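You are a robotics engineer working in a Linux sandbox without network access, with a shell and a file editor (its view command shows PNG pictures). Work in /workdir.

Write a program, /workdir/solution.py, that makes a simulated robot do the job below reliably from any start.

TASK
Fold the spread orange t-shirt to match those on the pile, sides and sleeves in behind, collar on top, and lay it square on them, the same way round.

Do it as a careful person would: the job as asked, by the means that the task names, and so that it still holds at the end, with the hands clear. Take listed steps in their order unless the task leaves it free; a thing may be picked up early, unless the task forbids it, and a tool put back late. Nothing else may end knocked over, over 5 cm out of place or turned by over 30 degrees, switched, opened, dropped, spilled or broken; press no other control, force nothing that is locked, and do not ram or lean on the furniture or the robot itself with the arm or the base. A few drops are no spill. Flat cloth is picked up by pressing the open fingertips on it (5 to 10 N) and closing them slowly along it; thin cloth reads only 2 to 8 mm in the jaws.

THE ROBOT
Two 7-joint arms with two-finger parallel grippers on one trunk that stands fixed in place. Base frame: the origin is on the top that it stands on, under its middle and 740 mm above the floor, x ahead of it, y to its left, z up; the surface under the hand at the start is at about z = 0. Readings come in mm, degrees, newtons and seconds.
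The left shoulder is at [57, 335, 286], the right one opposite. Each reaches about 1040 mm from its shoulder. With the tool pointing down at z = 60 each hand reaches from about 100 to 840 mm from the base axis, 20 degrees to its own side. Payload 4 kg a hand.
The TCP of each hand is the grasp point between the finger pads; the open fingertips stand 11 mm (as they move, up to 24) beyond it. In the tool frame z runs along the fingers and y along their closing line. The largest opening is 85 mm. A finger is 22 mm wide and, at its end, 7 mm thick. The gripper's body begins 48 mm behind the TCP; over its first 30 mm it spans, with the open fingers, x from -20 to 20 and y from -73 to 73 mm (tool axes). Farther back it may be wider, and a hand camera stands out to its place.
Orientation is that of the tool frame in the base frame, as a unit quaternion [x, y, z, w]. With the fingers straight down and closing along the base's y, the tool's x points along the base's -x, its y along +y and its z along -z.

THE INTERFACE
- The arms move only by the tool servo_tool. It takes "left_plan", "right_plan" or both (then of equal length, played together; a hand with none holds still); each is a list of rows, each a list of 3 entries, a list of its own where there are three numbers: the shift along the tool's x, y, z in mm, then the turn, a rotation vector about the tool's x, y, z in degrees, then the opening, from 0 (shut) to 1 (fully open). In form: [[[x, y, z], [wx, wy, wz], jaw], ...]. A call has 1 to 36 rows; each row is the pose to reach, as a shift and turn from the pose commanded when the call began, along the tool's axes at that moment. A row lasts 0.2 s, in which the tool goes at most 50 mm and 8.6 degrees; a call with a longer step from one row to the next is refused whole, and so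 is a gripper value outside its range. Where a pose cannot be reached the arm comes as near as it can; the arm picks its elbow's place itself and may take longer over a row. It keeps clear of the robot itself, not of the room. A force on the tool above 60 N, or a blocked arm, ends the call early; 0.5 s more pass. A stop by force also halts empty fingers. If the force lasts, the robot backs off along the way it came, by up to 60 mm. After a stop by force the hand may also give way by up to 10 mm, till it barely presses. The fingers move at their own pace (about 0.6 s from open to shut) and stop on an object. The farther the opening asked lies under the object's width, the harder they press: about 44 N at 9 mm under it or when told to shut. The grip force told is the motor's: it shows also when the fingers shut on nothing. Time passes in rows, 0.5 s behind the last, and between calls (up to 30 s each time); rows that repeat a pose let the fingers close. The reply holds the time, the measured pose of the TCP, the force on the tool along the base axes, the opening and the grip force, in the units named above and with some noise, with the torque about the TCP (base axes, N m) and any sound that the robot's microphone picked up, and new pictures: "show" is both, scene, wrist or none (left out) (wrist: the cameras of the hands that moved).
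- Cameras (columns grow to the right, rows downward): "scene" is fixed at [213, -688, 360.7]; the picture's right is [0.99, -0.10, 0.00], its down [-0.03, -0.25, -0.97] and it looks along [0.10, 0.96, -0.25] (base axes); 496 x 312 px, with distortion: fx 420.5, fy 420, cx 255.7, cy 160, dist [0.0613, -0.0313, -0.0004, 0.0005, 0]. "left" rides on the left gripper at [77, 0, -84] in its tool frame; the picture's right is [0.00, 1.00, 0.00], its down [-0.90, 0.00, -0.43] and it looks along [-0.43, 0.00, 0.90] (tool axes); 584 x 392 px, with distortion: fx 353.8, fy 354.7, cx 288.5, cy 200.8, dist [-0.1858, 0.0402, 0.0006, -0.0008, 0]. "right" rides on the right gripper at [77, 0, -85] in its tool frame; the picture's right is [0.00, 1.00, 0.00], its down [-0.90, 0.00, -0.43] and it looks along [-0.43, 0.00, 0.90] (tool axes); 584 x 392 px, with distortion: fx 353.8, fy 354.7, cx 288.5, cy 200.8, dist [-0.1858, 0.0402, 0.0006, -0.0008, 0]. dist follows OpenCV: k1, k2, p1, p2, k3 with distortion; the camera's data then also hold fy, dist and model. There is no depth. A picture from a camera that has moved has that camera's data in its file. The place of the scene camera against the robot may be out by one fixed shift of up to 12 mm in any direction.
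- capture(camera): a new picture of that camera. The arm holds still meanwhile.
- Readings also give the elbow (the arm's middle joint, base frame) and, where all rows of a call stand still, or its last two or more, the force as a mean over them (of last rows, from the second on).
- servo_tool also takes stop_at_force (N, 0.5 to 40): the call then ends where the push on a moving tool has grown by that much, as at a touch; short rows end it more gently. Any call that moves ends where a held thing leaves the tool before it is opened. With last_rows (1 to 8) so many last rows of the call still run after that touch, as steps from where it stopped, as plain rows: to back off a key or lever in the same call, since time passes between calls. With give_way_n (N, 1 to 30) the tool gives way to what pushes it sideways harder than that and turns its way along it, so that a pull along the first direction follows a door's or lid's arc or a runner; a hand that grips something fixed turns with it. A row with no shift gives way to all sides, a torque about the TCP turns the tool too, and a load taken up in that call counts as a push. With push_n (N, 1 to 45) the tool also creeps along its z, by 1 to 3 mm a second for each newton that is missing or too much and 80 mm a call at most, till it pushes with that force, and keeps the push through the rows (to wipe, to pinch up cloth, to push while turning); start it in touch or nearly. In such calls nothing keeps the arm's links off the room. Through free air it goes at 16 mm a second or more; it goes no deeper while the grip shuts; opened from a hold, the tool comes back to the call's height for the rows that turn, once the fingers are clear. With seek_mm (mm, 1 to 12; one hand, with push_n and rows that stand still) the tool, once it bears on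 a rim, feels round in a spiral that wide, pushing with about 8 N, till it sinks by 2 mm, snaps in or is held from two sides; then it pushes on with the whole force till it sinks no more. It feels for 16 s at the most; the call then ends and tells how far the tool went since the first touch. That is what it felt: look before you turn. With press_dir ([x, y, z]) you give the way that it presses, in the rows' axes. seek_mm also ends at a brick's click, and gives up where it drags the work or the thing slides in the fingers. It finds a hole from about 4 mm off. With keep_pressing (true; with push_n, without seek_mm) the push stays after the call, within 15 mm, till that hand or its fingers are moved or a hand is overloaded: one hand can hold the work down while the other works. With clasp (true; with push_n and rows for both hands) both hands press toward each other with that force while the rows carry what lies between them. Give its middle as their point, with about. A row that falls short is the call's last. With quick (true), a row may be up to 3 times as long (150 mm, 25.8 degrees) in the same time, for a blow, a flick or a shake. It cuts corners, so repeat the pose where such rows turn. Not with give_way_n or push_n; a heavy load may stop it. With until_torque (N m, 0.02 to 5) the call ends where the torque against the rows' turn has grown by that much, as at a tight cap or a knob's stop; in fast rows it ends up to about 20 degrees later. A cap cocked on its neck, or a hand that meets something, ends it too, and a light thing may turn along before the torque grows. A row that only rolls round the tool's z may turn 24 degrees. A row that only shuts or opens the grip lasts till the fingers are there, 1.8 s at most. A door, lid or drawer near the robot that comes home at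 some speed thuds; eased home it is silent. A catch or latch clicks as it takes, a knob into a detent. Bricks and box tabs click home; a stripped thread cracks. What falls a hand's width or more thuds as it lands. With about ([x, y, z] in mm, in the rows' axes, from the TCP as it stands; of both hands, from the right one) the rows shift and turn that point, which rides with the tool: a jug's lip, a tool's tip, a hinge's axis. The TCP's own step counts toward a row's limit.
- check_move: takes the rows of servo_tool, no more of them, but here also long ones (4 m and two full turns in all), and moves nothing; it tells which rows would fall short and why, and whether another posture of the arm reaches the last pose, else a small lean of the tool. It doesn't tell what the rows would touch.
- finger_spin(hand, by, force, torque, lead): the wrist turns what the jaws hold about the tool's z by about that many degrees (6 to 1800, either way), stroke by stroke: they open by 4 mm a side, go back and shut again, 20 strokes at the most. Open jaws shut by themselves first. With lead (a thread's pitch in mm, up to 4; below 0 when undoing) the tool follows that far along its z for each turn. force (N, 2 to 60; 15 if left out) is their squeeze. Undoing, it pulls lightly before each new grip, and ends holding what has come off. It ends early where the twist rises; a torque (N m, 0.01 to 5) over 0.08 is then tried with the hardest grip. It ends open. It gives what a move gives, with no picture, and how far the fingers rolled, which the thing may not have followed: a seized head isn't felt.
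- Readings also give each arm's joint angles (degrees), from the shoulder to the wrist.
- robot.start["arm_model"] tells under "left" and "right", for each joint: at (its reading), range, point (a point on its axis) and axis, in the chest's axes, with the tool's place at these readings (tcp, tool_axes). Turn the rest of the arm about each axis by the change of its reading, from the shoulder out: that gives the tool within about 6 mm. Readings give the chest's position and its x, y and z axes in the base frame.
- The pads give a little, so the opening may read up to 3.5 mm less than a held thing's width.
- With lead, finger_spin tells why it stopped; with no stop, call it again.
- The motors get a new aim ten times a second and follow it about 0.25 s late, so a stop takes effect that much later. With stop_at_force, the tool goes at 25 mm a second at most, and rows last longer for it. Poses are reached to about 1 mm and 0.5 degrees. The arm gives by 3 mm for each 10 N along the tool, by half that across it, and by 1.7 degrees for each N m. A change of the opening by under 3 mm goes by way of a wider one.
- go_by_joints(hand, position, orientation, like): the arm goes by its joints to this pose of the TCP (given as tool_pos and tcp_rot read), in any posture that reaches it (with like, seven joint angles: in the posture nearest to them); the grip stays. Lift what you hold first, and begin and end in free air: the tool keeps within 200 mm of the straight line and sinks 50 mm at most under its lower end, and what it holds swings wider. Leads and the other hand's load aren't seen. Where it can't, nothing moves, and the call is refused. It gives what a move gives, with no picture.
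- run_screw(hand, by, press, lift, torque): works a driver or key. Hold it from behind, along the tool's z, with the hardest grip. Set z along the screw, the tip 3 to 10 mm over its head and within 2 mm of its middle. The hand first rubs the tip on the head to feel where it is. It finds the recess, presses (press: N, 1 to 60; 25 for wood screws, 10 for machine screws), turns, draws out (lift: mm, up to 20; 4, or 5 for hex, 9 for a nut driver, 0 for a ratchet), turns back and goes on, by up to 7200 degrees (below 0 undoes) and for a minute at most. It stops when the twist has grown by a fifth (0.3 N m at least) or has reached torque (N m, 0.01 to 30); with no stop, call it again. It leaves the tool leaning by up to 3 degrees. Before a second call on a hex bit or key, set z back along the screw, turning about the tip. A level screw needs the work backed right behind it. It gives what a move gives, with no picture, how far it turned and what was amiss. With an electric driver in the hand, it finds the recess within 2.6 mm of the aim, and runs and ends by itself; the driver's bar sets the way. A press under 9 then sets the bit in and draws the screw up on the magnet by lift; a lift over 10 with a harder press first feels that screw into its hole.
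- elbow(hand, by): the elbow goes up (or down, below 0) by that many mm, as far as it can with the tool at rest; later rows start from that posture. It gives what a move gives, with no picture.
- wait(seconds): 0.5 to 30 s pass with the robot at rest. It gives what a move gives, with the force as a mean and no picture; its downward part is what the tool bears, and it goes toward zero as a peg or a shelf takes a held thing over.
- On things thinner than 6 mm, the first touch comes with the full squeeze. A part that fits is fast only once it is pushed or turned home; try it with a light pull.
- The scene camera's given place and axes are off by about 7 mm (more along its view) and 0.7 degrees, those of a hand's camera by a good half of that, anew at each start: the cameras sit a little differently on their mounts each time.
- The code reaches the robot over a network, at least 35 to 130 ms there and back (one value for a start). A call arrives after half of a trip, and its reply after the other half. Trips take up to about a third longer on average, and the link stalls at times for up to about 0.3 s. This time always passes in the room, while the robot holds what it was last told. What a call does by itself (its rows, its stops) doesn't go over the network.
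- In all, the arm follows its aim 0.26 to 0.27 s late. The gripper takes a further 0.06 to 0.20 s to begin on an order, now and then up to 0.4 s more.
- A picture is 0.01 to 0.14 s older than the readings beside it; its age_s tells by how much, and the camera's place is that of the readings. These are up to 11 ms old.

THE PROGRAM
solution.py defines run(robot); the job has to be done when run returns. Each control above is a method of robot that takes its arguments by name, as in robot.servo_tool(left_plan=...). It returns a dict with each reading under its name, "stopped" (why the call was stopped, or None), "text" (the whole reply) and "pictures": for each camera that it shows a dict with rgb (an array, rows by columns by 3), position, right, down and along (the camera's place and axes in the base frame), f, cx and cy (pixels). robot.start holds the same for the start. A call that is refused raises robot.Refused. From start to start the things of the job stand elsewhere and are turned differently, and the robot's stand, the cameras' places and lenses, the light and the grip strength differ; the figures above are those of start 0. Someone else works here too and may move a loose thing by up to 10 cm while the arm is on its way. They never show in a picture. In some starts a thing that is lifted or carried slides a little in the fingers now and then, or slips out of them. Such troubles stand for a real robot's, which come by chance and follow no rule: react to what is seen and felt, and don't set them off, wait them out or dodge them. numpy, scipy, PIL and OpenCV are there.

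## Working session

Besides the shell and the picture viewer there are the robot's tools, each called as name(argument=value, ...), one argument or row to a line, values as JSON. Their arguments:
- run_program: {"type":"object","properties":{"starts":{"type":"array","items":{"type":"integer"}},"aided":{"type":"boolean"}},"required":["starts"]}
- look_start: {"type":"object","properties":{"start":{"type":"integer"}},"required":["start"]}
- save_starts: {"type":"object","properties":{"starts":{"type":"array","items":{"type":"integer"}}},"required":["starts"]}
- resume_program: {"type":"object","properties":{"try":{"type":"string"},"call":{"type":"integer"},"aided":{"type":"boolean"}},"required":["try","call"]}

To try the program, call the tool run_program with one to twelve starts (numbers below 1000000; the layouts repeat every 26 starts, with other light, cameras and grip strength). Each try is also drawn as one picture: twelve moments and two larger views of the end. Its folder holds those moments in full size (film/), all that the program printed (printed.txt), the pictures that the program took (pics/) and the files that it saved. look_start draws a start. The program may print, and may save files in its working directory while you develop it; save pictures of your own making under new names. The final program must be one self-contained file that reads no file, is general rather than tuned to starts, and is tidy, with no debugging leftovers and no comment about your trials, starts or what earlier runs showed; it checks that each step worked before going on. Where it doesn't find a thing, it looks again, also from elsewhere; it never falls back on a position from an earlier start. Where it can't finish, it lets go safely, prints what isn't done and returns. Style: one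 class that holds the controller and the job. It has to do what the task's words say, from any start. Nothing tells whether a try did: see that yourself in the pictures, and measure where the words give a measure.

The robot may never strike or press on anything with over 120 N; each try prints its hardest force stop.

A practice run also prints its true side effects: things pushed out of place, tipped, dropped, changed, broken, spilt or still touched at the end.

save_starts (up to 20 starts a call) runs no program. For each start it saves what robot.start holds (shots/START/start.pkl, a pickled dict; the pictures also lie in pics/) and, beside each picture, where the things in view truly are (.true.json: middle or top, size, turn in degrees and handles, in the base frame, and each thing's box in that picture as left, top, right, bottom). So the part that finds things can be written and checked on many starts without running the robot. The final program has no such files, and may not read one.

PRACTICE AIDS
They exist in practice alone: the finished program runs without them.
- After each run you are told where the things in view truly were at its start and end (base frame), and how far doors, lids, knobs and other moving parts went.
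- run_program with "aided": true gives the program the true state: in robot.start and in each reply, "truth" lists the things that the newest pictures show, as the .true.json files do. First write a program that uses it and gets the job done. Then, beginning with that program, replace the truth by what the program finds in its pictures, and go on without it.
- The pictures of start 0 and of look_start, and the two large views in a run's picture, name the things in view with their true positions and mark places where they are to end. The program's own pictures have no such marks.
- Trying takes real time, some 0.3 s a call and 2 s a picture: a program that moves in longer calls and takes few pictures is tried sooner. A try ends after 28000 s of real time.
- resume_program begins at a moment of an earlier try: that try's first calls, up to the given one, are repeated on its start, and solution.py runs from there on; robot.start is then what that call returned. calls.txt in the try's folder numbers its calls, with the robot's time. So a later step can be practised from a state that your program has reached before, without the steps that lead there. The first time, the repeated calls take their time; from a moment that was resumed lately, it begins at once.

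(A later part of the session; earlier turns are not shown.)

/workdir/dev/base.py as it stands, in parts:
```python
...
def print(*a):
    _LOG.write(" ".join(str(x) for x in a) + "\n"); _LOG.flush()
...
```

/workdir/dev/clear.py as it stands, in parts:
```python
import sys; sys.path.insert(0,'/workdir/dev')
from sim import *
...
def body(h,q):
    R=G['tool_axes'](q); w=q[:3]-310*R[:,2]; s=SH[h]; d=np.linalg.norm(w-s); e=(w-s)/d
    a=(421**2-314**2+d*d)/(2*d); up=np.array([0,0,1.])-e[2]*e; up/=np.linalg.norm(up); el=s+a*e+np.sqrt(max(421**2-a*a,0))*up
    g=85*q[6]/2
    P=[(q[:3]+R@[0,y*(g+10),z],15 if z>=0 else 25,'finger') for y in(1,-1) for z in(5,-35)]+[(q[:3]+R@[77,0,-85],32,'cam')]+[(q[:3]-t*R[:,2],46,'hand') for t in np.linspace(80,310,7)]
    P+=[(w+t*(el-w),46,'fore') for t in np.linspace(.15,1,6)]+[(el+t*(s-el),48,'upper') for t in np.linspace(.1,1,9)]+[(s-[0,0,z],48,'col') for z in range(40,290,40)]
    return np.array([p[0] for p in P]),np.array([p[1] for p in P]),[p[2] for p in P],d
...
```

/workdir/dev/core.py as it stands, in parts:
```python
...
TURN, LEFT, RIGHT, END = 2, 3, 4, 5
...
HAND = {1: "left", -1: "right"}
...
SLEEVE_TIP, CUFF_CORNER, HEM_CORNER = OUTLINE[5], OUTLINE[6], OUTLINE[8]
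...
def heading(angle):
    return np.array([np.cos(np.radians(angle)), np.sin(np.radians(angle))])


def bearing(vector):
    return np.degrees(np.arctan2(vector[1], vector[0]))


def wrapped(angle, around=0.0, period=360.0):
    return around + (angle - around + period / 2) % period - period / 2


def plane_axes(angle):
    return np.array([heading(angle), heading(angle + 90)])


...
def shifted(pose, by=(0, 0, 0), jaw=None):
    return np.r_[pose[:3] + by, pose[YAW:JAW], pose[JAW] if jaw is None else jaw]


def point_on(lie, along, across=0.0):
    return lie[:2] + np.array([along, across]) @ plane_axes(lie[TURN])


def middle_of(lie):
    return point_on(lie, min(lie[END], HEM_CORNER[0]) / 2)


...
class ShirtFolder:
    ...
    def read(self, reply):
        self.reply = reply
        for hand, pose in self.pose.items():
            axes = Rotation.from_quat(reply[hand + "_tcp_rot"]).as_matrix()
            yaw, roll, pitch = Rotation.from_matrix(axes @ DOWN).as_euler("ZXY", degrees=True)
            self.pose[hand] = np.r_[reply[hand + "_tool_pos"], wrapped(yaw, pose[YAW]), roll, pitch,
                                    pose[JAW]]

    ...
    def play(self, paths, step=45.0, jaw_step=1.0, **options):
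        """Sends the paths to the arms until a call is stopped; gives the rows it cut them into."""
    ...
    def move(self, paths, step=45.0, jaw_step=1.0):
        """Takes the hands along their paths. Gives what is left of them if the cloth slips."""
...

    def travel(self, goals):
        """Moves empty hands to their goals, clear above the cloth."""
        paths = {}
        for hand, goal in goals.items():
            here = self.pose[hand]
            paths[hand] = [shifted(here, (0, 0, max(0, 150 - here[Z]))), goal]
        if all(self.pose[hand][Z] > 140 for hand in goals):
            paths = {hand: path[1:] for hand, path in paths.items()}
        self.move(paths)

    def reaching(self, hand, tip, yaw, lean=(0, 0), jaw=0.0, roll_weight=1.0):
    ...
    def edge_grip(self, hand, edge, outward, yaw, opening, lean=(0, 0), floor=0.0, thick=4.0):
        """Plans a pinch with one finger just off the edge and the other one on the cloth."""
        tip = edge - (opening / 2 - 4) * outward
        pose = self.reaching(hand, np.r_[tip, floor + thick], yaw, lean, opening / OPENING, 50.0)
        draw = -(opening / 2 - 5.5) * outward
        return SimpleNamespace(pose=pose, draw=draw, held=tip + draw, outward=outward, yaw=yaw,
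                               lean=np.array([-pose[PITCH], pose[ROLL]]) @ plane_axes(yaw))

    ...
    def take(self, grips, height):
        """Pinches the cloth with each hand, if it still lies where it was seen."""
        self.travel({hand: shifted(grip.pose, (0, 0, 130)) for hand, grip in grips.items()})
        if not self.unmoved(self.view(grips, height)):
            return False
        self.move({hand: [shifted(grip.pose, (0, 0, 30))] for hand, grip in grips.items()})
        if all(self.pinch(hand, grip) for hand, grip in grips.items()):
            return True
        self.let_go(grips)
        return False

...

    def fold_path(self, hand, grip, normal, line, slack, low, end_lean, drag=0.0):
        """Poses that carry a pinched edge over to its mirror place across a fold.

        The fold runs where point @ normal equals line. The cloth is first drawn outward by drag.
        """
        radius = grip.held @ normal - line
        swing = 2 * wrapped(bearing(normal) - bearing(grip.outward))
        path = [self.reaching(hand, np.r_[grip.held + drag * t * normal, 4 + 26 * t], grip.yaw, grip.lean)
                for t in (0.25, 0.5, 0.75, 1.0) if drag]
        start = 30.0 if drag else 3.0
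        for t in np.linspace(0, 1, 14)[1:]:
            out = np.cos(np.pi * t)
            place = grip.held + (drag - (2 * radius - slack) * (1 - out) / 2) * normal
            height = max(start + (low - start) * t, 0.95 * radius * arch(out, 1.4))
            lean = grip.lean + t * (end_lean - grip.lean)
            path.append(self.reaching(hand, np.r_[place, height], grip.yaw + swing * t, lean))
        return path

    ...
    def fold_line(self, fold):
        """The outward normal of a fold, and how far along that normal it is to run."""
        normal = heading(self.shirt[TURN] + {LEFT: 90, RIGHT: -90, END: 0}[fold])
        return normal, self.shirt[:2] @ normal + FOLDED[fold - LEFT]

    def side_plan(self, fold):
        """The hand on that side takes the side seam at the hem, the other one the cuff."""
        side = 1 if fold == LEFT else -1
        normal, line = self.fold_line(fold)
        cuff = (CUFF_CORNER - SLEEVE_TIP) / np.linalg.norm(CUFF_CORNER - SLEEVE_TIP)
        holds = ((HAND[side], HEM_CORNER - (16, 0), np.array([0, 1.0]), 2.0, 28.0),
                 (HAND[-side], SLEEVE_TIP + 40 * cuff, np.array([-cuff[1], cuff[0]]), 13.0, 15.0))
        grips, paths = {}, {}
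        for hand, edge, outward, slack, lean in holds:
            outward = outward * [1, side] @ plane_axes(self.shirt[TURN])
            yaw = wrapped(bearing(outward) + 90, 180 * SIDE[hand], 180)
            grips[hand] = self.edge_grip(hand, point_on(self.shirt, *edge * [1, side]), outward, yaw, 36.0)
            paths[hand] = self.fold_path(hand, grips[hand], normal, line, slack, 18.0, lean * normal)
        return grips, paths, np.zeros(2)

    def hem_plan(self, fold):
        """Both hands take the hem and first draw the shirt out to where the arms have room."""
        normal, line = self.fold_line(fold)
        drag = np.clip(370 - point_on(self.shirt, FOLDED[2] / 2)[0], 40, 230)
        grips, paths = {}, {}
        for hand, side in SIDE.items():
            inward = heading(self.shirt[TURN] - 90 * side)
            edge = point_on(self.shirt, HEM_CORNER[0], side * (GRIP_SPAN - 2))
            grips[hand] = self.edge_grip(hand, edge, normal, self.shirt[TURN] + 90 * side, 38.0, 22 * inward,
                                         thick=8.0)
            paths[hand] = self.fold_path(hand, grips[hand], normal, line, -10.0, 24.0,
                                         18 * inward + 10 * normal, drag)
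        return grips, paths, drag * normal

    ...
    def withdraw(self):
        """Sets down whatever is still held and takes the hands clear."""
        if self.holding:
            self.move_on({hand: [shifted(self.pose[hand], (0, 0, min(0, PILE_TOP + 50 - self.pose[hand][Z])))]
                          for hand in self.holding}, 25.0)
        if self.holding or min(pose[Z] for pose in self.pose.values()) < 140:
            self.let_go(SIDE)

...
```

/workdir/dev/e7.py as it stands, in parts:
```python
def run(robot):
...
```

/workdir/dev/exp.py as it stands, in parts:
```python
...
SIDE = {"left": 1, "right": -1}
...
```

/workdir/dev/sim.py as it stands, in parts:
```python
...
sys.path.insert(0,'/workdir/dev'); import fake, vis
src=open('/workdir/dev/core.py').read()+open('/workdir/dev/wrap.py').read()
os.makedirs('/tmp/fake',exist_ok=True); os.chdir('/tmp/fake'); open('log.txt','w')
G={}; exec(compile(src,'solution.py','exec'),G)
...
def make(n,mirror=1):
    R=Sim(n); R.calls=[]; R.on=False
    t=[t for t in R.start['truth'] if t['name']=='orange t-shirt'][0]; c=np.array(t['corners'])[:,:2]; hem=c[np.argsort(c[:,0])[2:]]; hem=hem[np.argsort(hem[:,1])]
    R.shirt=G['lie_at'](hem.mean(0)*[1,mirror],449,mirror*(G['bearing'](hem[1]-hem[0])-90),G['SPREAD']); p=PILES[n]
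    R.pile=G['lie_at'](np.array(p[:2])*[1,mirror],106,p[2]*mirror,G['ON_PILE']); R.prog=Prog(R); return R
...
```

```bash
cd /workdir; grep -h "OFF" runs/009_*/log.txt runs/010_*/log.txt | cut -c1-40 | awk '{print $2,$3,$4}' | sort | uniq -c; grep -A2 "[LRH] shut\]\|[LRH] end\]" runs/010_start1/log.txt | cut -c1-150; cat > /tmp/t.py <<'E'
import sys; sys.path.insert(0,'/workdir/dev')
from clear import *
globals().update({k:v for k,v in G.items() if not k.startswith('__') and k not in ('run',)})
P=make(0).prog
lies=[make(n).shirt for n in range(13)]
print(np.array([np.r_[middle_of(l),l[2]] for l in lies]).T)
def gap(q):
    A,B=body('left',q['left']),body('right',q['right'])
    D=np.linalg.norm(A[0][:,None]-B[0],axis=2)-A[1][:,None]-B[1]; j=np.unravel_index(D.argmin(),D.shape)
    return D[j],A[2][j[0]]+'/'+B[2][j[1]],max(A[3],B[3]),min(A[3],B[3])
def plan(self,fold,hp,sp,ep):
    side = 1 if fold == LEFT else -1
    normal, line = self.fold_line(fold); U=heading(self.shirt[TURN])
    cuff = (CUFF_CORNER - SLEEVE_TIP) / np.linalg.norm(CUFF_CORNER - SLEEVE_TIP)
    holds = ((HAND[side], HEM_CORNER - (16, 0), np.array([0, 1.0]), 2.0, 28.0,hp,0),(HAND[-side], SLEEVE_TIP + 40 * cuff, np.array([-cuff[1], cuff[0]]), 13.0, 15.0,sp,ep))
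    grips, paths = {}, {}
    for hand, edge, outward, slack, lean, p,e in holds:
        outward = outward * [1, side] @ plane_axes(self.shirt[TURN])
        yaw = wrapped(bearing(outward) + 90, 180 * SIDE[hand], 180)
        grips[hand] = self.edge_grip(hand, point_on(self.shirt, *edge * [1, side]), outward, yaw, 36.0, p*heading(yaw))
        paths[hand] = self.fold_path(hand, grips[hand], normal, line, slack, 18.0, lean * normal-e*U)
    return grips,paths
for hp in (0,-10,-20):
  for sp in (0,10,18,26):
    out=[]
    for l in lies:
        P.shirt=l
        for f in (LEFT,RIGHT):
            g,p=plan(P,f,hp,sp,0); cross=HAND[-1 if f==LEFT else 1]
            a=gap({h:shifted(g[h].pose,(0,0,80 if h==cross else 130)) for h in g}); b=gap({h:g[h].pose for h in g}); c=min(gap({h:p[h][i] for h in p}) for i in range(13))
            out.append((a,b,c))
    print(hp,sp,[(round(m[0]),m[1]) for m in [min(o[k] for o in out) for k in range(3)]],round(max(x[2] for o in out for x in o)))
E
python3 /tmp/t.py
```

```text
      3 C lay left
      4 C lay right
      2 C lift left
      4 C lift right
      2 C over left
      2 C over right
      1 F lay left
      1 F lay right
      1 H above left
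      1 H above right
      3 H end left
      3 H end right
      1 T1 left 122
      1 T1 left 54
      1 T1 left 82
      1 drape left 280
      1 drape right 294
      1 top4 left 32
      1 top4 right 38
      1 turn left 39
      1 turn left 40
      1 turn right 20
      1 turn right 24
[L shut] t=18.1 real=224 stop=None
    l [544.9, 136.1, 26.3, 180.1, -0.2, -0.0] F [-0.4, -0.2, 7.8] w 3.1 gf 7.8 [19, 48, -5, 90, 5, 43, -26]
    r [237.0, 210.6, 26.5, -208.7, 0.1, 0.6] F [0.8, 0.7, 7.1] w 4.5 gf 7.7 [64, 53, -14, 79, 14, 49, -111]
[L end] t=22.3 real=471 stop=None
    l [542.0, 36.9, 32.0, 180.1, -0.0, 28.2] F [-0.8, -0.8, 0.6] w 2.7 gf 6.6 [46, 65, 8, 56, 14, 79, -46]
    r [236.0, -23.1, 37.5, -151.1, -8.1, 13.4] F [0.2, -0.9, -0.2] w 3.6 gf 5.7 [21, 40, -35, 129, 30, 14, -49]
--
[R shut] t=37.7 real=636 stop=None
    r [545.9, -141.5, 26.3, -179.5, 0.2, -0.1] F [-0.1, -1.1, 6.0] w 4.1 gf 14.8 [2, 53, -34, 90, 37, 49, -50]
    l [238.0, -216.6, 26.1, 209.3, 0.0, -0.6] F [0.0, 0.9, 6.5] w 3.9 gf 25.5 [71, 53, -1, 78, 1, 49, -102]
[R end] t=42.0 real=767 stop=None
    l [238.9, 11.6, 40.0, 151.0, -8.2, -13.7] F [0.5, -0.2, -0.7] w 3.9 gf 25.3 [26, 38, -29, 127, 11, 14, -31]
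    r [542.5, -43.7, 36.2, -180.4, -0.6, -28.3] F [-0.7, -0.3, -0.3] w 3.6 gf 24.2 [33, 66, -22, 55, 39, 86, -58]
--
[H shut] t=96.8 real=1274 stop=None
    l [576.0, -5.7, 26.1, 71.9, -6.6, -20.9] F [-2.0, 2.6, 7.9] w 0.0 gf 20.2 [16, 58, -12, 72, -16, 50, 96]
    r [533.8, -141.5, 26.0, -107.7, 6.9, 20.9] F [-1.4, -0.4, 6.4] w 0.1 gf 20.3 [-19, 55, -46, 106, 45, 24, 23]
[H end] t=102.6 real=1296 stop=None
    l [296.0, 87.4, 45.6, 72.6, -6.0, -17.9] F [0.0, -0.5, 0.2] w 0.0 gf 20.5 [11, 35, -24, 132, -24, 12, 100]
    r [253.7, -53.9, 46.3, -107.8, 0.2, 12.1] F [0.1, 1.0, 0.5] w 0.1 gf 20.0 [28, 32, -26, 135, 46, 8, -22]
[[335. 335. 311. 304. 303. 276. 314. 285. 293. 290. 276. 314. 292.]
 [-23.  -4. -64. -74. -57.  46.  61.  58. -62.  36.  37. -63. -51.]
 [ 14.   0.   4.  -3.  -1.  23.  14.  16.  14.  14.   1.   6.   9.]]
0 0 [(-3, 'fore/upper'), (-1, 'fore/upper'), (-29, 'hand/upper')] 669
0 10 [(30, 'hand/upper'), (28, 'fore/upper'), (-3, 'hand/upper')] 693
0 18 [(41, 'col/finger'), (36, 'fore/fore'), (17, 'hand/upper')] 636
0 26 [(43, 'col/finger'), (31, 'fore/fore'), (17, 'hand/fore')] 628
-10 0 [(22, 'fore/upper'), (13, 'fore/upper'), (-17, 'hand/upper')] 669
-10 10 [(32, 'fore/fore'), (31, 'fore/fore'), (8, 'hand/upper')] 651
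-10 18 [(26, 'fore/fore'), (16, 'fore/fore'), (12, 'fore/fore')] 636
-10 26 [(25, 'fore/fore'), (6, 'fore/fore'), (3, 'fore/fore')] 628
-20 0 [(9, 'hand/hand'), (-4, 'hand/hand'), (-6, 'hand/upper')] 669
-20 10 [(7, 'fore/fore'), (-4, 'hand/hand'), (7, 'fore/fore')] 651
-20 18 [(-6, 'fore/fore'), (-18, 'fore/fore'), (-13, 'fore/fore')] 636
-20 26 [(-15, 'hand/hand'), (-36, 'fore/fore'), (-23, 'fore/fore')] 628
```

```bash
cd /workdir; cat > dev/ed.py <<'E'
class Ed:
    def __init__(s,f='/workdir/dev/core.py'): s.f=f; s.s=open(f).read()
    def __enter__(s): return s.rep
    def rep(s,a,b):
        assert s.s.count(a)==1,(s.s.count(a),a)
        s.s=s.s.replace(a,b)
    def __exit__(s,t,*a):
        if t is None: open(s.f,'w').write(s.s)
E
python3 - <<'E'
import sys; sys.path.insert(0,'dev')
from ed import Ed
with Ed() as rep:
    rep('''        self.travel({hand: shifted(grip.pose, (0, 0, 130)) for hand, grip in grips.items()})
''','''        hovers = {hand: shifted(grip.pose, (0, 0, 100)) for hand, grip in grips.items()}
        # A hand that crosses over stays on its own side until it is low enough to pass under the other arm.
        waits = {hand: shifted(pose, (0, SIDE[hand] * max(0, -40 - SIDE[hand] * pose[1]), 0))
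                 for hand, pose in hovers.items()}
        self.travel(waits, hovers)
''')
    rep('''    def travel(self, goals):
        """Moves empty hands to their goals, clear above the cloth."""
        paths = {}
        for hand, goal in goals.items():
            here = self.pose[hand]
            paths[hand] = [shifted(here, (0, 0, max(0, 150 - here[Z]))), goal]
        if all(self.pose[hand][Z] > 140 for hand in goals):
            paths = {hand: path[1:] for hand, path in paths.items()}
        self.move(paths)
''','''    def travel(self, *stops):
        """Moves empty hands through the stops, clear above the cloth; a stop has a pose per hand."""
        risen = {hand: shifted(self.pose[hand], (0, 0, max(0, 125 - self.pose[hand][Z]))) for hand in stops[0]}
        self.move({hand: [stop[hand] for stop in (risen, *stops)] for hand in risen})
''')
    rep("def fold_path(self, hand, grip, normal, line, slack, low, end_lean, drag=0.0):","def fold_path(self, hand, grip, normal, line, slack, low, end_lean, drag=0.0, roll_weight=1.0):")
    rep("""grip.yaw + swing * t, lean))""","""grip.yaw + swing * t, lean,
                                      roll_weight=roll_weight))""")
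    rep("""        holds = ((HAND[side], HEM_CORNER - (16, 0), np.array([0, 1.0]), 2.0, 28.0),
                 (HAND[-side], SLEEVE_TIP + 40 * cuff, np.array([-cuff[1], cuff[0]]), 13.0, 15.0))
        grips, paths = {}, {}
        for hand, edge, outward, slack, lean in holds:""","""        holds = ((HAND[side], HEM_CORNER - (16, 0), np.array([0, 1.0]), 2.0, 0.0, 28.0),
                 (HAND[-side], SLEEVE_TIP + 40 * cuff, np.array([-cuff[1], cuff[0]]), 13.0, 20.0, 18.0))
        grips, paths = {}, {}
        for hand, edge, outward, slack, pitch, lean in holds:""")
    rep("""outward, yaw, 36.0)
            paths[hand] = self.fold_path(hand, grips[hand], normal, line, slack, 18.0, lean * normal)""","""outward, yaw, 36.0,
                                         pitch * heading(yaw))
            paths[hand] = self.fold_path(hand, grips[hand], normal, line, slack, 18.0,
                                         lean * normal - pitch * heading(self.shirt[TURN]))""")
    rep("18 * inward + 10 * normal, drag)","22 * inward + 10 * normal, drag, roll_weight=0.25)")
    rep("np.clip(370 - point_on","np.clip(380 - point_on")
    rep("min(pose[Z] for pose in self.pose.values()) < 140","min(pose[Z] for pose in self.pose.values()) < 200")
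E
python3 dev/clear.py 0 1 2 3 4 5 6 7 8 9 10 11 12 | cut -c1-200
```

```text
0 fold3 47  [370,691] r28 p20 | fold4 -3 hand/fore [333,678] r28 p20 | fold5 7 cam/cam [274,691] r8 p22 | find 187  [392,558] r0 p18 | lift 68  [285,558] r6 p38 | lay_ 67  [323,710] r24 p44 | chec 116
1 fold3 22 fore/hand [349,693] r28 p20 | fold4 21 hand/fore [351,687] r28 p20 | fold5 11 cam/cam [277,644] r8 p22 | find 168  [391,575] r0 p18 | lift 32 hand/cam [289,575] r6 p22 | lay_ 31 upper/finge
2 fold3 39 fore/hand [311,715] r28 p20 | fold4 20 hand/fore [359,637] r28 p20 | fold5 11 cam/cam [272,651] r8 p22 | find 146  [394,581] r0 p18 | lift 27 hand/cam [291,581] r6 p20 | lay_ 29 upper/finge
3 fold3 26 fore/hand [287,727] r28 p20 | fold4 33 hand/fore [378,635] r28 p20 | fold5 11 cam/cam [274,681] r10 p22 | find 126  [403,582] r0 p18 | lift 50  [289,558] r6 p30 | lay_ 61  [319,698] r26 p40
4 fold3 30 fore/hand [294,711] r28 p20 | fold4 31 hand/fore [361,628] r28 p20 | fold5 11 cam/cam [273,664] r8 p22 | find 146  [398,568] r0 p18 | lift 45  [290,558] r8 p28 | lay_ 43 upper/finger [313,6
5 fold3 40 col/finger [359,591] r28 p22 | fold4 -18 hand/fore [275,699] r28 p20 | fold5 11 cam/cam [277,710] r26 p22 | find 197  [371,558] r0 p18 | lift 73  [285,558] r6 p40 | lay_ 67  [324,712] r24 p
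6 fold3 46  [402,623] r28 p20 | fold4 3 hand/fore [284,730] r28 p20 | fold5 11 cam/cam [272,711] r18 p22 | find 197  [376,558] r0 p18 | lift 45  [288,558] r6 p28 | lay_ 31 upper/hand [312,669] r40 p42
7 fold3 41 col/finger [385,598] r28 p20 | fold4 1 hand/fore [275,713] r28 p20 | fold5 11 cam/cam [279,710] r20 p24 | find 197  [394,558] r0 p18 | lift 40 hand/cam [292,558] r6 p26 | lay_ 56  [309,633]
8 fold3 61  [315,687] r28 p20 | fold4 15 hand/fore [329,634] r28 p20 | fold5 6 cam/cam [276,683] r8 p22 | find 162  [421,564] r0 p18 | lift 50  [288,564] r6 p30 | lay_ 61  [320,713] r26 p40 | chec 92 
9 fold3 54  [369,619] r28 p20 | fold4 10 hand/fore [275,697] r28 p20 | fold5 11 cam/cam [271,709] r16 p22 | find 197  [401,558] r0 p18 | lift 73  [285,558] r6 p40 | lay_ 68  [324,711] r26 p42 | chec 1
10 fold3 39 fore/hand [328,623] r28 p20 | fold4 36 hand/fore [289,679] r28 p20 | fold5 8 cam/cam [272,659] r8 p22 | find 197  [377,558] r0 p18 | lift 45  [288,558] r8 p28 | lay_ 31 upper/hand [310,686
11 fold3 40 fore/hand [315,714] r28 p20 | fold4 19 hand/fore [358,638] r28 p20 | fold5 11 cam/cam [273,655] r8 p22 | find 148  [390,566] r0 p18 | lift 54  [286,558] r6 p32 | lay_ 63  [318,639] r26 p40
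12 fold3 52  [310,686] r28 p20 | fold4 20 hand/fore [328,629] r28 p20 | fold5 6 cam/cam [274,671] r8 p22 | find 166  [386,558] r0 p18 | lift 54  [285,558] r6 p32 | lay_ 40 upper/finger [318,666] r26 p
```

```bash
cd /workdir; cat > dev/where.py <<'E'
import sys; sys.path.insert(0,'/workdir/dev')
from clear import *
lim=float(sys.argv[1])
for n in map(int,sys.argv[2:]):
    R=make(n); prog=R.prog; play=prog.play
    def p2(paths,*a,**k):
        before={h:prog.pose[h].copy() for h in prog.pose}
        rows=play(paths,*a,**k); best=None
        for i in range(len(next(iter(rows.values())))):
            q={h:rows[h][i] if h in rows else before[h] for h in before}
            A,B=body('left',q['left']),body('right',q['right'])
            D=np.linalg.norm(A[0][:,None]-B[0],axis=2)-A[1][:,None]-B[1]; j=np.unravel_index(D.argmin(),D.shape)
            if best is None or D[j]<best[0]: best=(round(D[j]),i,len(rows[next(iter(rows))]),A[2][j[0]],B[2][j[1]],q['left'][:6],q['right'][:6])
        if best[0]<lim and best[3]!='cam': print(n,R.r['t'],*best)
        return rows
    prog.play=p2; prog.run()
E
python3 dev/where.py 22 0 5 6 8
```

```text
0 50.6 -3 6 14 hand fore [ 265. -120.  136.  191.   14.  -18.] [ 556.  -50.   68. -166.   16.    0.]
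5 36.2 19 14 15 fore fore [ 281. -189.  130.  232.    0.  -20.] [ 526.  -14.  128. -157.    0.    0.]
5 41.8 19 4 5 fore fore [ 281. -189.   60.  232.    0.  -20.] [ 522.   -2.   33. -157.    0.    0.]
5 42.6 19 0 1 fore fore [ 281. -189.   60.  232.    0.  -20.] [ 522.   -2.   33. -157.    0.    0.]
5 51.2 -5 12 14 fore fore [184.  33.  42. 174.  22. -14.] [ 480.   97.   39. -157.   28.    0.]
5 53.6 -18 8 9 hand fore [184.  60. 137. 174.  22. -14.] [ 467.  128.  133. -157.   28.    0.]
5 56.4 -18 0 11 hand fore [184.  60. 137. 174.  22. -14.] [ 467.  128.  133. -157.   28.    0.]
6 51.0 3 5 14 hand fore [251. -63. 136. 196.  12. -20.] [ 538.   20.   68. -166.   12.    0.]
8 51.0 15 5 14 hand fore [ 230. -186.  136.  196.   12.  -20.] [ 517. -102.   68. -166.   12.    0.]
```

```bash
cd /workdir; python3 - <<'E'
import sys; sys.path.insert(0,'dev')
from ed import Ed
with Ed() as rep:
    rep("2.0, 0.0, 28.0)","2.0, 0.0, 20.0)")
    rep("lean = grip.lean + t * (end_lean - grip.lean)","lean = grip.lean + t * t * (end_lean - grip.lean)")
E
python3 dev/where.py 15 0 1 2 3 4 5 6 7 8 9 10 11 12; cat dev/core.py dev/wrap.py > solution.py
```

```text
(no output)
```

run_program(
  starts=[312,313,315,316,317,318,319,320,321,322,323,324],
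)

```text
start 312: the program ran to its end; ended at 50 s after 33 calls; force stops 0; side effects: none; picture: runs/012_start312/film.png
truly, at the start (base frame, mm): orange t-shirt middle [328.0, -26.0, 2.0]; folded orange t-shirt middle [328.0, 426.0, 31.0], turned 120.0 degrees; marker pack middle [470.0, -375.0, 10.0], turned -180.0 degrees; folded orange t-shirt middle [326.0, 438.0, 10.0], turned 118.0 degrees; mini eraser middle [320.0, -375.0, 10.0], turned 176.0 degrees; magnet pack middle [215.0, -375.0, 9.0], turned -177.0 degrees
truly, at the end (base frame, mm): orange t-shirt middle [328.0, -26.0, 2.0]; marker pack middle [470.0, -375.0, 10.0], turned -180.0 degrees; mini eraser middle [320.0, -375.0, 10.0], turned 176.0 degrees; folded orange t-shirt middle [328.0, 426.0, 31.0], turned 120.0 degrees
Not done: the cloth cannot be pinched

start 313: the program ran to its end; ended at 52 s after 28 calls; force stops 0; side effects: none; picture: runs/012_start313/film.png
truly, at the start (base frame, mm): orange t-shirt middle [328.0, -4.0, 2.0]; marker pack middle [470.0, -425.0, 10.0], turned -180.0 degrees; mini eraser middle [320.0, -425.0, 10.0], turned 176.0 degrees; folded orange t-shirt middle [301.0, 366.0, 31.0], turned 59.0 degrees; folded orange t-shirt middle [308.0, 368.0, 10.0], turned 56.0 degrees; brown mailer right inner wall middle [445.0, -521.0, 2.0], turned to 0.0 degrees (shut 90.0, open 0.0); brown mailer right wall top middle [445.0, -555.0, 2.0], turned to 0.0 degrees (shut 90.0, open 0.0); magnet pack middle [215.0, -425.0, 9.0], turned -177.0 degrees; brown mailer right outer wall middle [445.0, -590.0, 2.0], turned to 0.0 degrees (shut 90.0, open 0.0); brown mailer right front ear middle [537.0, -597.0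, 2.0], turned to -0.0 degrees (shut 90.0, open 0.0); brown mailer right back ear middle [354.0, -597.0, 2.0], turned to 0.0 degrees (shut 90.0, open 0.0)
truly, at the end (base frame, mm): orange t-shirt middle [329.0, -32.0, 5.0]; marker pack middle [470.0, -425.0, 10.0], turned -180.0 degrees; mini eraser middle [320.0, -425.0, 10.0], turned 176.0 degrees; magnet pack middle [215.0, -425.0, 9.0], turned -177.0 degrees; brown mailer right inner wall middle [445.0, -521.0, 2.0], turned to 0.0 degrees (shut 90.0, open 0.0)
truly, parts that move: brown mailer right inner wall turns from 90 (shut) to 0 (open) degrees: 0 at the start, 0 to 0 on the way, 0 at the end; brown mailer right wall top turns from 90 (shut) to 0 (open) degrees: 0 at the start, 0 to 0 on the way, 0 at the end; brown mailer right outer wall turns from 90 (shut) to 0 (open) degrees: 0 at the start, 0 to 0 on the way, 0 at the end; brown mailer right front ear turns from 90 (shut) to 0 (open) degrees: -0 at the start, -0 to -0 on the way, -0 at the end; brown mailer right back ear turns from 90 (shut) to 0 (open) degrees: 0 at the start, 0 to 0 on the way, 0 at the end
Not done: the arms cannot reach where they are needed

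start 315: the program ran to its end; ended at 81 s after 43 calls; force stops 0; side effects: none; picture: runs/012_start315/film.png
truly, at the start (base frame, mm): orange t-shirt middle [297.0, -73.0, 2.0]; marker pack middle [470.0, -475.0, 10.0], turned -180.0 degrees; mini eraser middle [320.0, -475.0, 10.0], turned 176.0 degrees; brown mailer right inner wall middle [445.0, -571.0, 2.0], turned to 0.0 degrees (shut 90.0, open 0.0); magnet pack middle [215.0, -475.0, 9.0], turned -177.0 degrees; brown mailer right wall top middle [445.0, -605.0, 2.0], turned to 0.0 degrees (shut 90.0, open 0.0); brown mailer right outer wall middle [445.0, -640.0, 2.0], turned to 0.0 degrees (shut 90.0, open 0.0); folded orange t-shirt middle [338.0, 378.0, 31.0], turned 100.0 degrees; brown mailer right back ear middle [354.0, -647.0, 2.0], turned to 0.0 degrees (shut 90.0, open 0.0); folded orange t-shirt middle [336.0, 380.0, 10.0], turned 97.0 degrees; brown mailer right front ear middle [537.0, -647.0, 2.0], turned to -0.0 degrees (shut 90.0, open 0.0); brown mailer right lid wing middle [260.0, -659.0, 2.0], turned to 0.0 degrees (shut 90.0, open 0.0)
truly, at the end (base frame, mm): orange t-shirt middle [302.0, -89.0, 8.0]; marker pack middle [470.0, -475.0, 10.0], turned -180.0 degrees; magnet pack middle [215.0, -475.0, 9.0], turned -177.0 degrees; mini eraser middle [320.0, -475.0, 10.0], turned 176.0 degrees; brown mailer right inner wall middle [445.0, -571.0, 2.0], turned to 0.0 degrees (shut 90.0, open 0.0)
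truly, parts that move: brown mailer right inner wall turns from 90 (shut) to 0 (open) degrees: 0 at the start, 0 to 0 on the way, 0 at the end; brown mailer right wall top turns from 90 (shut) to 0 (open) degrees: 0 at the start, 0 to 0 on the way, 0 at the end; brown mailer right outer wall turns from 90 (shut) to 0 (open) degrees: 0 at the start, 0 to 0 on the way, 0 at the end; brown mailer right back ear turns from 90 (shut) to 0 (open) degrees: 0 at the start, 0 to 0 on the way, 0 at the end; brown mailer right front ear turns from 90 (shut) to 0 (open) degrees: -0 at the start, -0 to -0 on the way, -0 at the end; brown mailer right lid wing turns from 90 (shut) to 0 (open) degrees: 0 at the start, 0 to 0 on the way, 0 at the end
Not done: the arms cannot reach where they are needed

start 316: the program ran to its end; ended at 69 s after 29 calls; force stops 0; side effects: none; picture: runs/012_start316/film.png
truly, at the start (base frame, mm): orange t-shirt middle [296.0, -57.0, 2.0]; marker pack middle [470.0, -475.0, 10.0], turned -180.0 degrees; brown mailer right inner wall middle [445.0, -571.0, 2.0], turned to 0.0 degrees (shut 90.0, open 0.0); mini eraser middle [320.0, -475.0, 10.0], turned 176.0 degrees; brown mailer right wall top middle [445.0, -605.0, 2.0], turned to 0.0 degrees (shut 90.0, open 0.0); brown mailer right outer wall middle [445.0, -640.0, 2.0], turned to 0.0 degrees (shut 90.0, open 0.0); brown mailer right front ear middle [537.0, -647.0, 2.0], turned to -0.0 degrees (shut 90.0, open 0.0); folded orange t-shirt middle [311.0, 382.0, 31.0], turned 83.0 degrees; brown mailer right back ear middle [354.0, -647.0, 2.0], turned to 0.0 degrees (shut 90.0, open 0.0); magnet pack middle [215.0, -475.0, 9.0], turned -177.0 degrees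; folded orange t-shirt middle [314.0, 397.0, 10.0], turned 80.0 degrees; brown mailer right lid wing middle [260.0, -659.0, 2.0], turned to 0.0 degrees (shut 90.0, open 0.0); brown mailer front wall middle [538.0, -770.0, 2.0], turned to 0.0 degrees (shut 90.0, open 0.0); brown mailer middle [445.0, -770.0, 2.0], turned 90.0 degrees
truly, at the end (base frame, mm): orange t-shirt middle [298.0, -84.0, 5.0]; marker pack middle [470.0, -475.0, 10.0], turned -180.0 degrees; mini eraser middle [320.0, -475.0, 10.0], turned 176.0 degrees; brown mailer right inner wall middle [445.0, -571.0, 2.0], turned to 0.0 degrees (shut 90.0, open 0.0)
truly, parts that move: brown mailer right inner wall turns from 90 (shut) to 0 (open) degrees: 0 at the start, 0 to 0 on the way, 0 at the end; brown mailer right wall top turns from 90 (shut) to 0 (open) degrees: 0 at the start, 0 to 0 on the way, 0 at the end; brown mailer right outer wall turns from 90 (shut) to 0 (open) degrees: 0 at the start, 0 to 0 on the way, 0 at the end; brown mailer right front ear turns from 90 (shut) to 0 (open) degrees: -0 at the start, -0 to -0 on the way, -0 at the end; brown mailer right back ear turns from 90 (shut) to 0 (open) degrees: 0 at the start, 0 to 0 on the way, 0 at the end; brown mailer right lid wing turns from 90 (shut) to 0 (open) degrees: 0 at the start, 0 to 0 on the way, 0 at the end; brown mailer front wall turns from 90 (shut) to 0 (open) degrees: 0 at the start, 0 to 0 on the way, 0 at the end
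Not done: the arms cannot reach where they are needed

start 317: the program ran to its end; ended at 203 s after 92 calls; force stops 0; side effects: none; picture: runs/012_start317/film.png
truly, at the start (base frame, mm): orange t-shirt middle [269.0, 43.0, 2.0]; folded orange t-shirt middle [248.0, 521.0, 31.0], turned 123.0 degrees; marker pack middle [470.0, -325.0, 10.0], turned -180.0 degrees; folded orange t-shirt middle [245.0, 532.0, 10.0], turned 120.0 degrees; mini eraser middle [320.0, -325.0, 10.0], turned 176.0 degrees; brown mailer right inner wall middle [445.0, -421.0, 2.0], turned to 0.0 degrees (shut 90.0, open 0.0)
truly, at the end (base frame, mm): orange t-shirt middle [263.0, 526.0, 55.0]; marker pack middle [470.0, -325.0, 10.0], turned -180.0 degrees; brown mailer right inner wall middle [445.0, -421.0, 2.0], turned to 0.0 degrees (shut 90.0, open 0.0); mini eraser middle [320.0, -325.0, 10.0], turned 176.0 degrees; brown mailer right wall top middle [445.0, -455.0, 2.0], turned to 0.0 degrees (shut 90.0, open 0.0); folded orange t-shirt middle [248.0, 521.0, 31.0], turned 123.0 degrees; brown mailer right outer wall middle [445.0, -490.0, 2.0], turned to 0.0 degrees (shut 90.0, open 0.0); brown mailer right back ear middle [353.0, -497.0, 2.0], turned to 0.0 degrees (shut 90.0, open 0.0); brown mailer right front ear middle [537.0, -497.0, 2.0], turned to -0.0 degrees (shut 90.0, open 0.0); folded orange t-shirt middle [245.0, 532.0, 10.0], turned 120.0 degrees; magnet pack middle [215.0, -325.0, 9.0], turned -177.0 degrees; brown mailer right lid wing middle [260.0, -509.0, 2.0], turned to 0.0 degrees (shut 90.0, open 0.0); brown mailer middle [445.0, -620.0, 2.0], turned 90.0 degrees; brown mailer back wall middle [352.0, -620.0, 2.0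], turned to -0.0 degrees (shut 90.0, open 0.0); brown mailer front wall middle [538.0, -620.0, 2.0], turned to 0.0 degrees (shut 90.0, open 0.0)
truly, parts that move: brown mailer right inner wall turns from 90 (shut) to 0 (open) degrees: 0 at the start, 0 to 0 on the way, 0 at the end; brown mailer right wall top turns from 90 (shut) to 0 (open) degrees: 0 at the start, 0 to 0 on the way, 0 at the end; brown mailer right back ear turns from 90 (shut) to 0 (open) degrees: 0 at the start, 0 to 0 on the way, 0 at the end; brown mailer right lid wing turns from 90 (shut) to 0 (open) degrees: 0 at the start, 0 to 0 on the way, 0 at the end; brown mailer right outer wall turns from 90 (shut) to 0 (open) degrees: 0 at the start, 0 to 0 on the way, 0 at the end; brown mailer right front ear turns from 90 (shut) to 0 (open) degrees: -0 at the start, -0 to -0 on the way, -0 at the end; brown mailer lid turns from 90 (shut) to 0 (open) degrees: -0 at the start, -0 to -0 on the way, -0 at the end; brown mailer back wall turns from 90 (shut) to 0 (open) degrees: -0 at the start, -0 to -0 on the way, -0 at the end

start 318: the program ran to its end; ended at 224 s after 99 calls; force stops 0; side effects: none; picture: runs/012_start318/film.png
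truly, at the start (base frame, mm): orange t-shirt middle [307.0, 59.0, 2.0]; marker pack middle [470.0, -325.0, 10.0], turned -180.0 degrees; mini eraser middle [320.0, -325.0, 10.0], turned 176.0 degrees; folded orange t-shirt middle [247.0, 517.0, 31.0], turned 80.0 degrees; folded orange t-shirt middle [250.0, 529.0, 10.0], turned 77.0 degrees; brown mailer right inner wall middle [445.0, -421.0, 2.0], turned to 0.0 degrees (shut 90.0, open 0.0); brown mailer right wall top middle [445.0, -455.0, 2.0], turned to 0.0 degrees (shut 90.0, open 0.0)
truly, at the end (base frame, mm): orange t-shirt middle [260.0, 513.0, 56.0]; marker pack middle [470.0, -325.0, 10.0], turned -180.0 degrees; mini eraser middle [320.0, -325.0, 10.0], turned 176.0 degrees; brown mailer right inner wall middle [445.0, -421.0, 2.0], turned to 0.0 degrees (shut 90.0, open 0.0); brown mailer right wall top middle [445.0, -455.0, 2.0], turned to 0.0 degrees (shut 90.0, open 0.0); folded orange t-shirt middle [247.0, 517.0, 31.0], turned 80.0 degrees; brown mailer right outer wall middle [445.0, -490.0, 2.0], turned to 0.0 degrees (shut 90.0, open 0.0); brown mailer right back ear middle [353.0, -497.0, 2.0], turned to 0.0 degrees (shut 90.0, open 0.0); folded orange t-shirt middle [250.0, 529.0, 10.0], turned 77.0 degrees; brown mailer right front ear middle [537.0, -497.0, 2.0], turned to -0.0 degrees (shut 90.0, open 0.0); magnet pack middle [215.0, -325.0, 9.0], turned -177.0 degrees; brown mailer right lid wing middle [260.0, -509.0, 2.0], turned to 0.0 degrees (shut 90.0, open 0.0); brown mailer middle [445.0, -620.0, 2.0], turned 90.0 degrees; brown mailer back wall middle [352.0, -620.0, 2.0], turned to -0.0 degrees (shut 90.0, open 0.0); brown mailer front wall middle [538.0, -620.0,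 2.0], turned to 0.0 degrees (shut 90.0, open 0.0)
truly, parts that move: brown mailer right inner wall turns from 90 (shut) to 0 (open) degrees: 0 at the start, 0 to 0 on the way, 0 at the end; brown mailer right wall top turns from 90 (shut) to 0 (open) degrees: 0 at the start, 0 to 0 on the way, 0 at the end; brown mailer right back ear turns from 90 (shut) to 0 (open) degrees: 0 at the start, 0 to 0 on the way, 0 at the end; brown mailer right lid wing turns from 90 (shut) to 0 (open) degrees: 0 at the start, 0 to 0 on the way, 0 at the end; brown mailer right outer wall turns from 90 (shut) to 0 (open) degrees: 0 at the start, 0 to 0 on the way, 0 at the end; brown mailer right front ear turns from 90 (shut) to 0 (open) degrees: -0 at the start, -0 to -0 on the way, -0 at the end; brown mailer lid turns from 90 (shut) to 0 (open) degrees: -0 at the start, -0 to -0 on the way, -0 at the end; brown mailer back wall turns from 90 (shut) to 0 (open) degrees: -0 at the start, -0 to -0 on the way, -0 at the end

start 319: the program ran to its end; ended at 50 s after 33 calls; force stops 0; side effects: none; picture: runs/012_start319/film.png
truly, at the start (base frame, mm): orange t-shirt middle [278.0, 56.0, 2.0]; folded orange t-shirt middle [357.0, 452.0, 31.0], turned 67.0 degrees; folded orange t-shirt middle [363.0, 454.0, 10.0], turned 65.0 degrees; mini eraser middle [320.0, -325.0, 10.0], turned 176.0 degrees; marker pack middle [470.0, -325.0, 10.0], turned -180.0 degrees
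truly, at the end (base frame, mm): orange t-shirt middle [278.0, 56.0, 2.0]; marker pack middle [470.0, -325.0, 10.0], turned -180.0 degrees; mini eraser middle [320.0, -325.0, 10.0], turned 176.0 degrees; brown mailer right inner wall middle [445.0, -421.0, 2.0], turned to 0.0 degrees (shut 90.0, open 0.0); folded orange t-shirt middle [357.0, 452.0, 31.0], turned 67.0 degrees
truly, parts that move: brown mailer right inner wall turns from 90 (shut) to 0 (open) degrees: 0 at the start, 0 to 0 on the way, 0 at the end
Not done: the cloth cannot be pinched

start 320: the program ran to its end; ended at 189 s after 91 calls; force stops 0; side effects: none; picture: runs/012_start320/film.png
truly, at the start (base frame, mm): orange t-shirt middle [286.0, -65.0, 2.0]; folded orange t-shirt middle [378.0, 298.0, 31.0], turned 109.0 degrees; folded orange t-shirt middle [375.0, 303.0, 10.0], turned 106.0 degrees; mini eraser middle [320.0, -475.0, 10.0], turned 176.0 degrees; marker pack middle [470.0, -475.0, 10.0], turned -180.0 degrees; magnet pack middle [215.0, -475.0, 9.0], turned -177.0 degrees; brown mailer right inner wall middle [445.0, -571.0, 2.0], turned to 0.0 degrees (shut 90.0, open 0.0)
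truly, at the end (base frame, mm): orange t-shirt middle [389.0, 306.0, 56.0]; marker pack middle [470.0, -475.0, 10.0], turned -180.0 degrees; folded orange t-shirt middle [378.0, 298.0, 31.0], turned 109.0 degrees; mini eraser middle [320.0, -475.0, 10.0], turned 176.0 degrees; folded orange t-shirt middle [375.0, 303.0, 10.0], turned 106.0 degrees; brown mailer right inner wall middle [445.0, -571.0, 2.0], turned to 0.0 degrees (shut 90.0, open 0.0); magnet pack middle [215.0, -475.0, 9.0], turned -177.0 degrees; brown mailer right wall top middle [445.0, -605.0, 2.0], turned to 0.0 degrees (shut 90.0, open 0.0); brown mailer right outer wall middle [445.0, -640.0, 2.0], turned to 0.0 degrees (shut 90.0, open 0.0)
truly, parts that move: brown mailer right inner wall turns from 90 (shut) to 0 (open) degrees: 0 at the start, 0 to 0 on the way, 0 at the end; brown mailer right wall top turns from 90 (shut) to 0 (open) degrees: 0 at the start, 0 to 0 on the way, 0 at the end; brown mailer right back ear turns from 90 (shut) to 0 (open) degrees: 0 at the start, 0 to 0 on the way, 0 at the end; brown mailer right lid wing turns from 90 (shut) to 0 (open) degrees: 0 at the start, 0 to 0 on the way, 0 at the end; brown mailer right outer wall turns from 90 (shut) to 0 (open) degrees: 0 at the start, 0 to 0 on the way, 0 at the end

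start 321: the program ran to its end; ended at 58 s after 31 calls; force stops 0; side effects: none; picture: runs/012_start321/film.png
truly, at the start (base frame, mm): orange t-shirt middle [284.0, 35.0, 2.0]; folded orange t-shirt middle [383.0, 459.0, 31.0], turned 123.0 degrees; marker pack middle [470.0, -375.0, 10.0], turned -180.0 degrees; folded orange t-shirt middle [381.0, 470.0, 10.0], turned 121.0 degrees; mini eraser middle [320.0, -375.0, 10.0], turned 176.0 degrees; brown mailer right inner wall middle [445.0, -471.0, 2.0], turned to 0.0 degrees (shut 90.0, open 0.0); brown mailer right wall top middle [445.0, -505.0, 2.0], turned to 0.0 degrees (shut 90.0, open 0.0); magnet pack middle [215.0, -375.0, 9.0], turned -177.0 degrees; brown mailer right outer wall middle [445.0, -540.0, 2.0], turned to 0.0 degrees (shut 90.0, open 0.0); brown mailer right front ear middle [537.0, -547.0, 2.0], turned to -0.0 degrees (shut 90.0, open 0.0); brown mailer right back ear middle [354.0, -547.0, 2.0], turned to 0.0 degrees (shut 90.0, open 0.0)
truly, at the end (base frame, mm): orange t-shirt middle [293.0, 7.0, 5.0]; mini eraser middle [320.0, -375.0, 10.0], turned 176.0 degrees; magnet pack middle [215.0, -375.0, 9.0], turned -177.0 degrees; marker pack middle [470.0, -375.0, 10.0], turned -180.0 degrees
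truly, parts that move: brown mailer right inner wall turns from 90 (shut) to 0 (open) degrees: 0 at the start, 0 to 0 on the way, 0 at the end; brown mailer right wall top turns from 90 (shut) to 0 (open) degrees: 0 at the start, 0 to 0 on the way, 0 at the end; brown mailer right outer wall turns from 90 (shut) to 0 (open) degrees: 0 at the start, 0 to 0 on the way, 0 at the end; brown mailer right front ear turns from 90 (shut) to 0 (open) degrees: -0 at the start, -0 to -0 on the way, -0 at the end; brown mailer right back ear turns from 90 (shut) to 0 (open) degrees: 0 at the start, 0 to 0 on the way, 0 at the end
Not done: the arms cannot reach where they are needed
Not done: the arms cannot reach where they are needed

start 322: the program ran to its end; ended at 190 s after 95 calls; force stops 0; side effects: none; picture: runs/012_start322/film.png
truly, at the start (base frame, mm): orange t-shirt middle [269.0, 36.0, 2.0]; marker pack middle [470.0, -325.0, 10.0], turned -180.0 degrees; mini eraser middle [320.0, -325.0, 10.0], turned 176.0 degrees; folded orange t-shirt middle [236.0, 510.0, 31.0], turned 77.0 degrees; folded orange t-shirt middle [240.0, 520.0, 10.0], turned 74.0 degrees; magnet pack middle [215.0, -325.0, 9.0], turned -177.0 degrees; brown mailer right inner wall middle [445.0, -421.0, 2.0], turned to 0.0 degrees (shut 90.0, open 0.0)
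truly, at the end (base frame, mm): orange t-shirt middle [256.0, 503.0, 55.0]; marker pack middle [470.0, -325.0, 10.0], turned -180.0 degrees; mini eraser middle [320.0, -325.0, 10.0], turned 176.0 degrees; brown mailer right inner wall middle [445.0, -421.0, 2.0], turned to 0.0 degrees (shut 90.0, open 0.0); brown mailer right wall top middle [445.0, -455.0, 2.0], turned to 0.0 degrees (shut 90.0, open 0.0); folded orange t-shirt middle [236.0, 510.0, 31.0], turned 77.0 degrees; brown mailer right outer wall middle [445.0, -490.0, 2.0], turned to 0.0 degrees (shut 90.0, open 0.0); brown mailer right back ear middle [353.0, -497.0, 2.0], turned to 0.0 degrees (shut 90.0, open 0.0); folded orange t-shirt middle [240.0, 520.0, 10.0], turned 74.0 degrees; brown mailer right front ear middle [537.0, -497.0, 2.0], turned to -0.0 degrees (shut 90.0, open 0.0); magnet pack middle [215.0, -325.0, 9.0], turned -177.0 degrees; brown mailer right lid wing middle [260.0, -509.0, 2.0], turned to 0.0 degrees (shut 90.0, open 0.0); brown mailer middle [445.0, -620.0, 2.0], turned 90.0 degrees; brown mailer back wall middle [352.0, -620.0, 2.0], turned to -0.0 degrees (shut 90.0, open 0.0); brown mailer front wall middle [538.0, -620.0, 2.0], turned to 0.0 degrees (shut 90.0, open 0.0)
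truly, parts that move: brown mailer right inner wall turns from 90 (shut) to 0 (open) degrees: 0 at the start, 0 to 0 on the way, 0 at the end; brown mailer right lid wing turns from 90 (shut) to 0 (open) degrees: 0 at the start, 0 to 0 on the way, 0 at the end; brown mailer right back ear turns from 90 (shut) to 0 (open) degrees: 0 at the start, 0 to 0 on the way, 0 at the end; brown mailer right wall top turns from 90 (shut) to 0 (open) degrees: 0 at the start, 0 to 0 on the way, 0 at the end; brown mailer right outer wall turns from 90 (shut) to 0 (open) degrees: 0 at the start, 0 to 0 on the way, 0 at the end; brown mailer right front ear turns from 90 (shut) to 0 (open) degrees: -0 at the start, -0 to -0 on the way, -0 at the end; brown mailer tuck flap turns from 90 (shut) to 0 (open) degrees: -0 at the start, -0 to -0 on the way, -0 at the end; brown mailer lid turns from 90 (shut) to 0 (open) degrees: -0 at the start, -0 to -0 on the way, -0 at the end

start 323: the program ran to its end; ended at 50 s after 28 calls; force stops 0; side effects: none; picture: runs/012_start323/film.png
truly, at the start (base frame, mm): orange t-shirt middle [307.0, -64.0, 2.0]; folded orange t-shirt middle [291.0, 332.0, 31.0], turned 102.0 degrees; folded orange t-shirt middle [289.0, 334.0, 10.0], turned 99.0 degrees; marker pack middle [470.0, -425.0, 10.0], turned -180.0 degrees; mini eraser middle [320.0, -425.0, 10.0], turned 176.0 degrees; magnet pack middle [215.0, -425.0, 9.0], turned -177.0 degrees
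truly, at the end (base frame, mm): orange t-shirt middle [313.0, -91.0, 5.0]; marker pack middle [470.0, -425.0, 10.0], turned -180.0 degrees; mini eraser middle [320.0, -425.0, 10.0], turned 176.0 degrees; brown mailer right inner wall middle [445.0, -521.0, 2.0], turned to 0.0 degrees (shut 90.0, open 0.0); folded orange t-shirt middle [291.0, 332.0, 31.0], turned 102.0 degrees; brown mailer right wall top middle [445.0, -555.0, 2.0], turned to 0.0 degrees (shut 90.0, open 0.0); folded orange t-shirt middle [289.0, 334.0, 10.0], turned 99.0 degrees; magnet pack middle [215.0, -425.0, 9.0], turned -177.0 degrees
truly, parts that move: brown mailer right inner wall turns from 90 (shut) to 0 (open) degrees: 0 at the start, 0 to 0 on the way, 0 at the end; brown mailer right wall top turns from 90 (shut) to 0 (open) degrees: 0 at the start, 0 to 0 on the way, 0 at the end; brown mailer right front ear turns from 90 (shut) to 0 (open) degrees: -0 at the start, -0 to -0 on the way, -0 at the end; brown mailer right outer wall turns from 90 (shut) to 0 (open) degrees: 0 at the start, 0 to 0 on the way, 0 at the end
Not done: the arms cannot reach where they are needed

start 324: the program ran to its end; ended at 55 s after 28 calls; force stops 0; side effects: none; picture: runs/012_start324/film.png
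truly, at the start (base frame, mm): orange t-shirt middle [285.0, -53.0, 2.0]; marker pack middle [470.0, -425.0, 10.0], turned -180.0 degrees; mini eraser middle [320.0, -425.0, 10.0], turned 176.0 degrees; folded orange t-shirt middle [271.0, 394.0, 31.0], turned 101.0 degrees; brown mailer right inner wall middle [445.0, -521.0, 2.0], turned to 0.0 degrees (shut 90.0, open 0.0); folded orange t-shirt middle [268.0, 396.0, 10.0], turned 98.0 degrees; brown mailer right wall top middle [445.0, -555.0, 2.0], turned to 0.0 degrees (shut 90.0, open 0.0); magnet pack middle [215.0, -425.0, 9.0], turned -177.0 degrees
truly, at the end (base frame, mm): orange t-shirt middle [292.0, -81.0, 5.0]; marker pack middle [470.0, -425.0, 10.0], turned -180.0 degrees; mini eraser middle [320.0, -425.0, 10.0], turned 176.0 degrees; magnet pack middle [215.0, -425.0, 9.0], turned -177.0 degrees; brown mailer right inner wall middle [445.0, -521.0, 2.0], turned to 0.0 degrees (shut 90.0, open 0.0)
truly, parts that move: brown mailer right inner wall turns from 90 (shut) to 0 (open) degrees: 0 at the start, 0 to 0 on the way, 0 at the end; brown mailer right wall top turns from 90 (shut) to 0 (open) degrees: 0 at the start, 0 to 0 on the way, 0 at the end
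Not done: the arms cannot reach where they are needed
```

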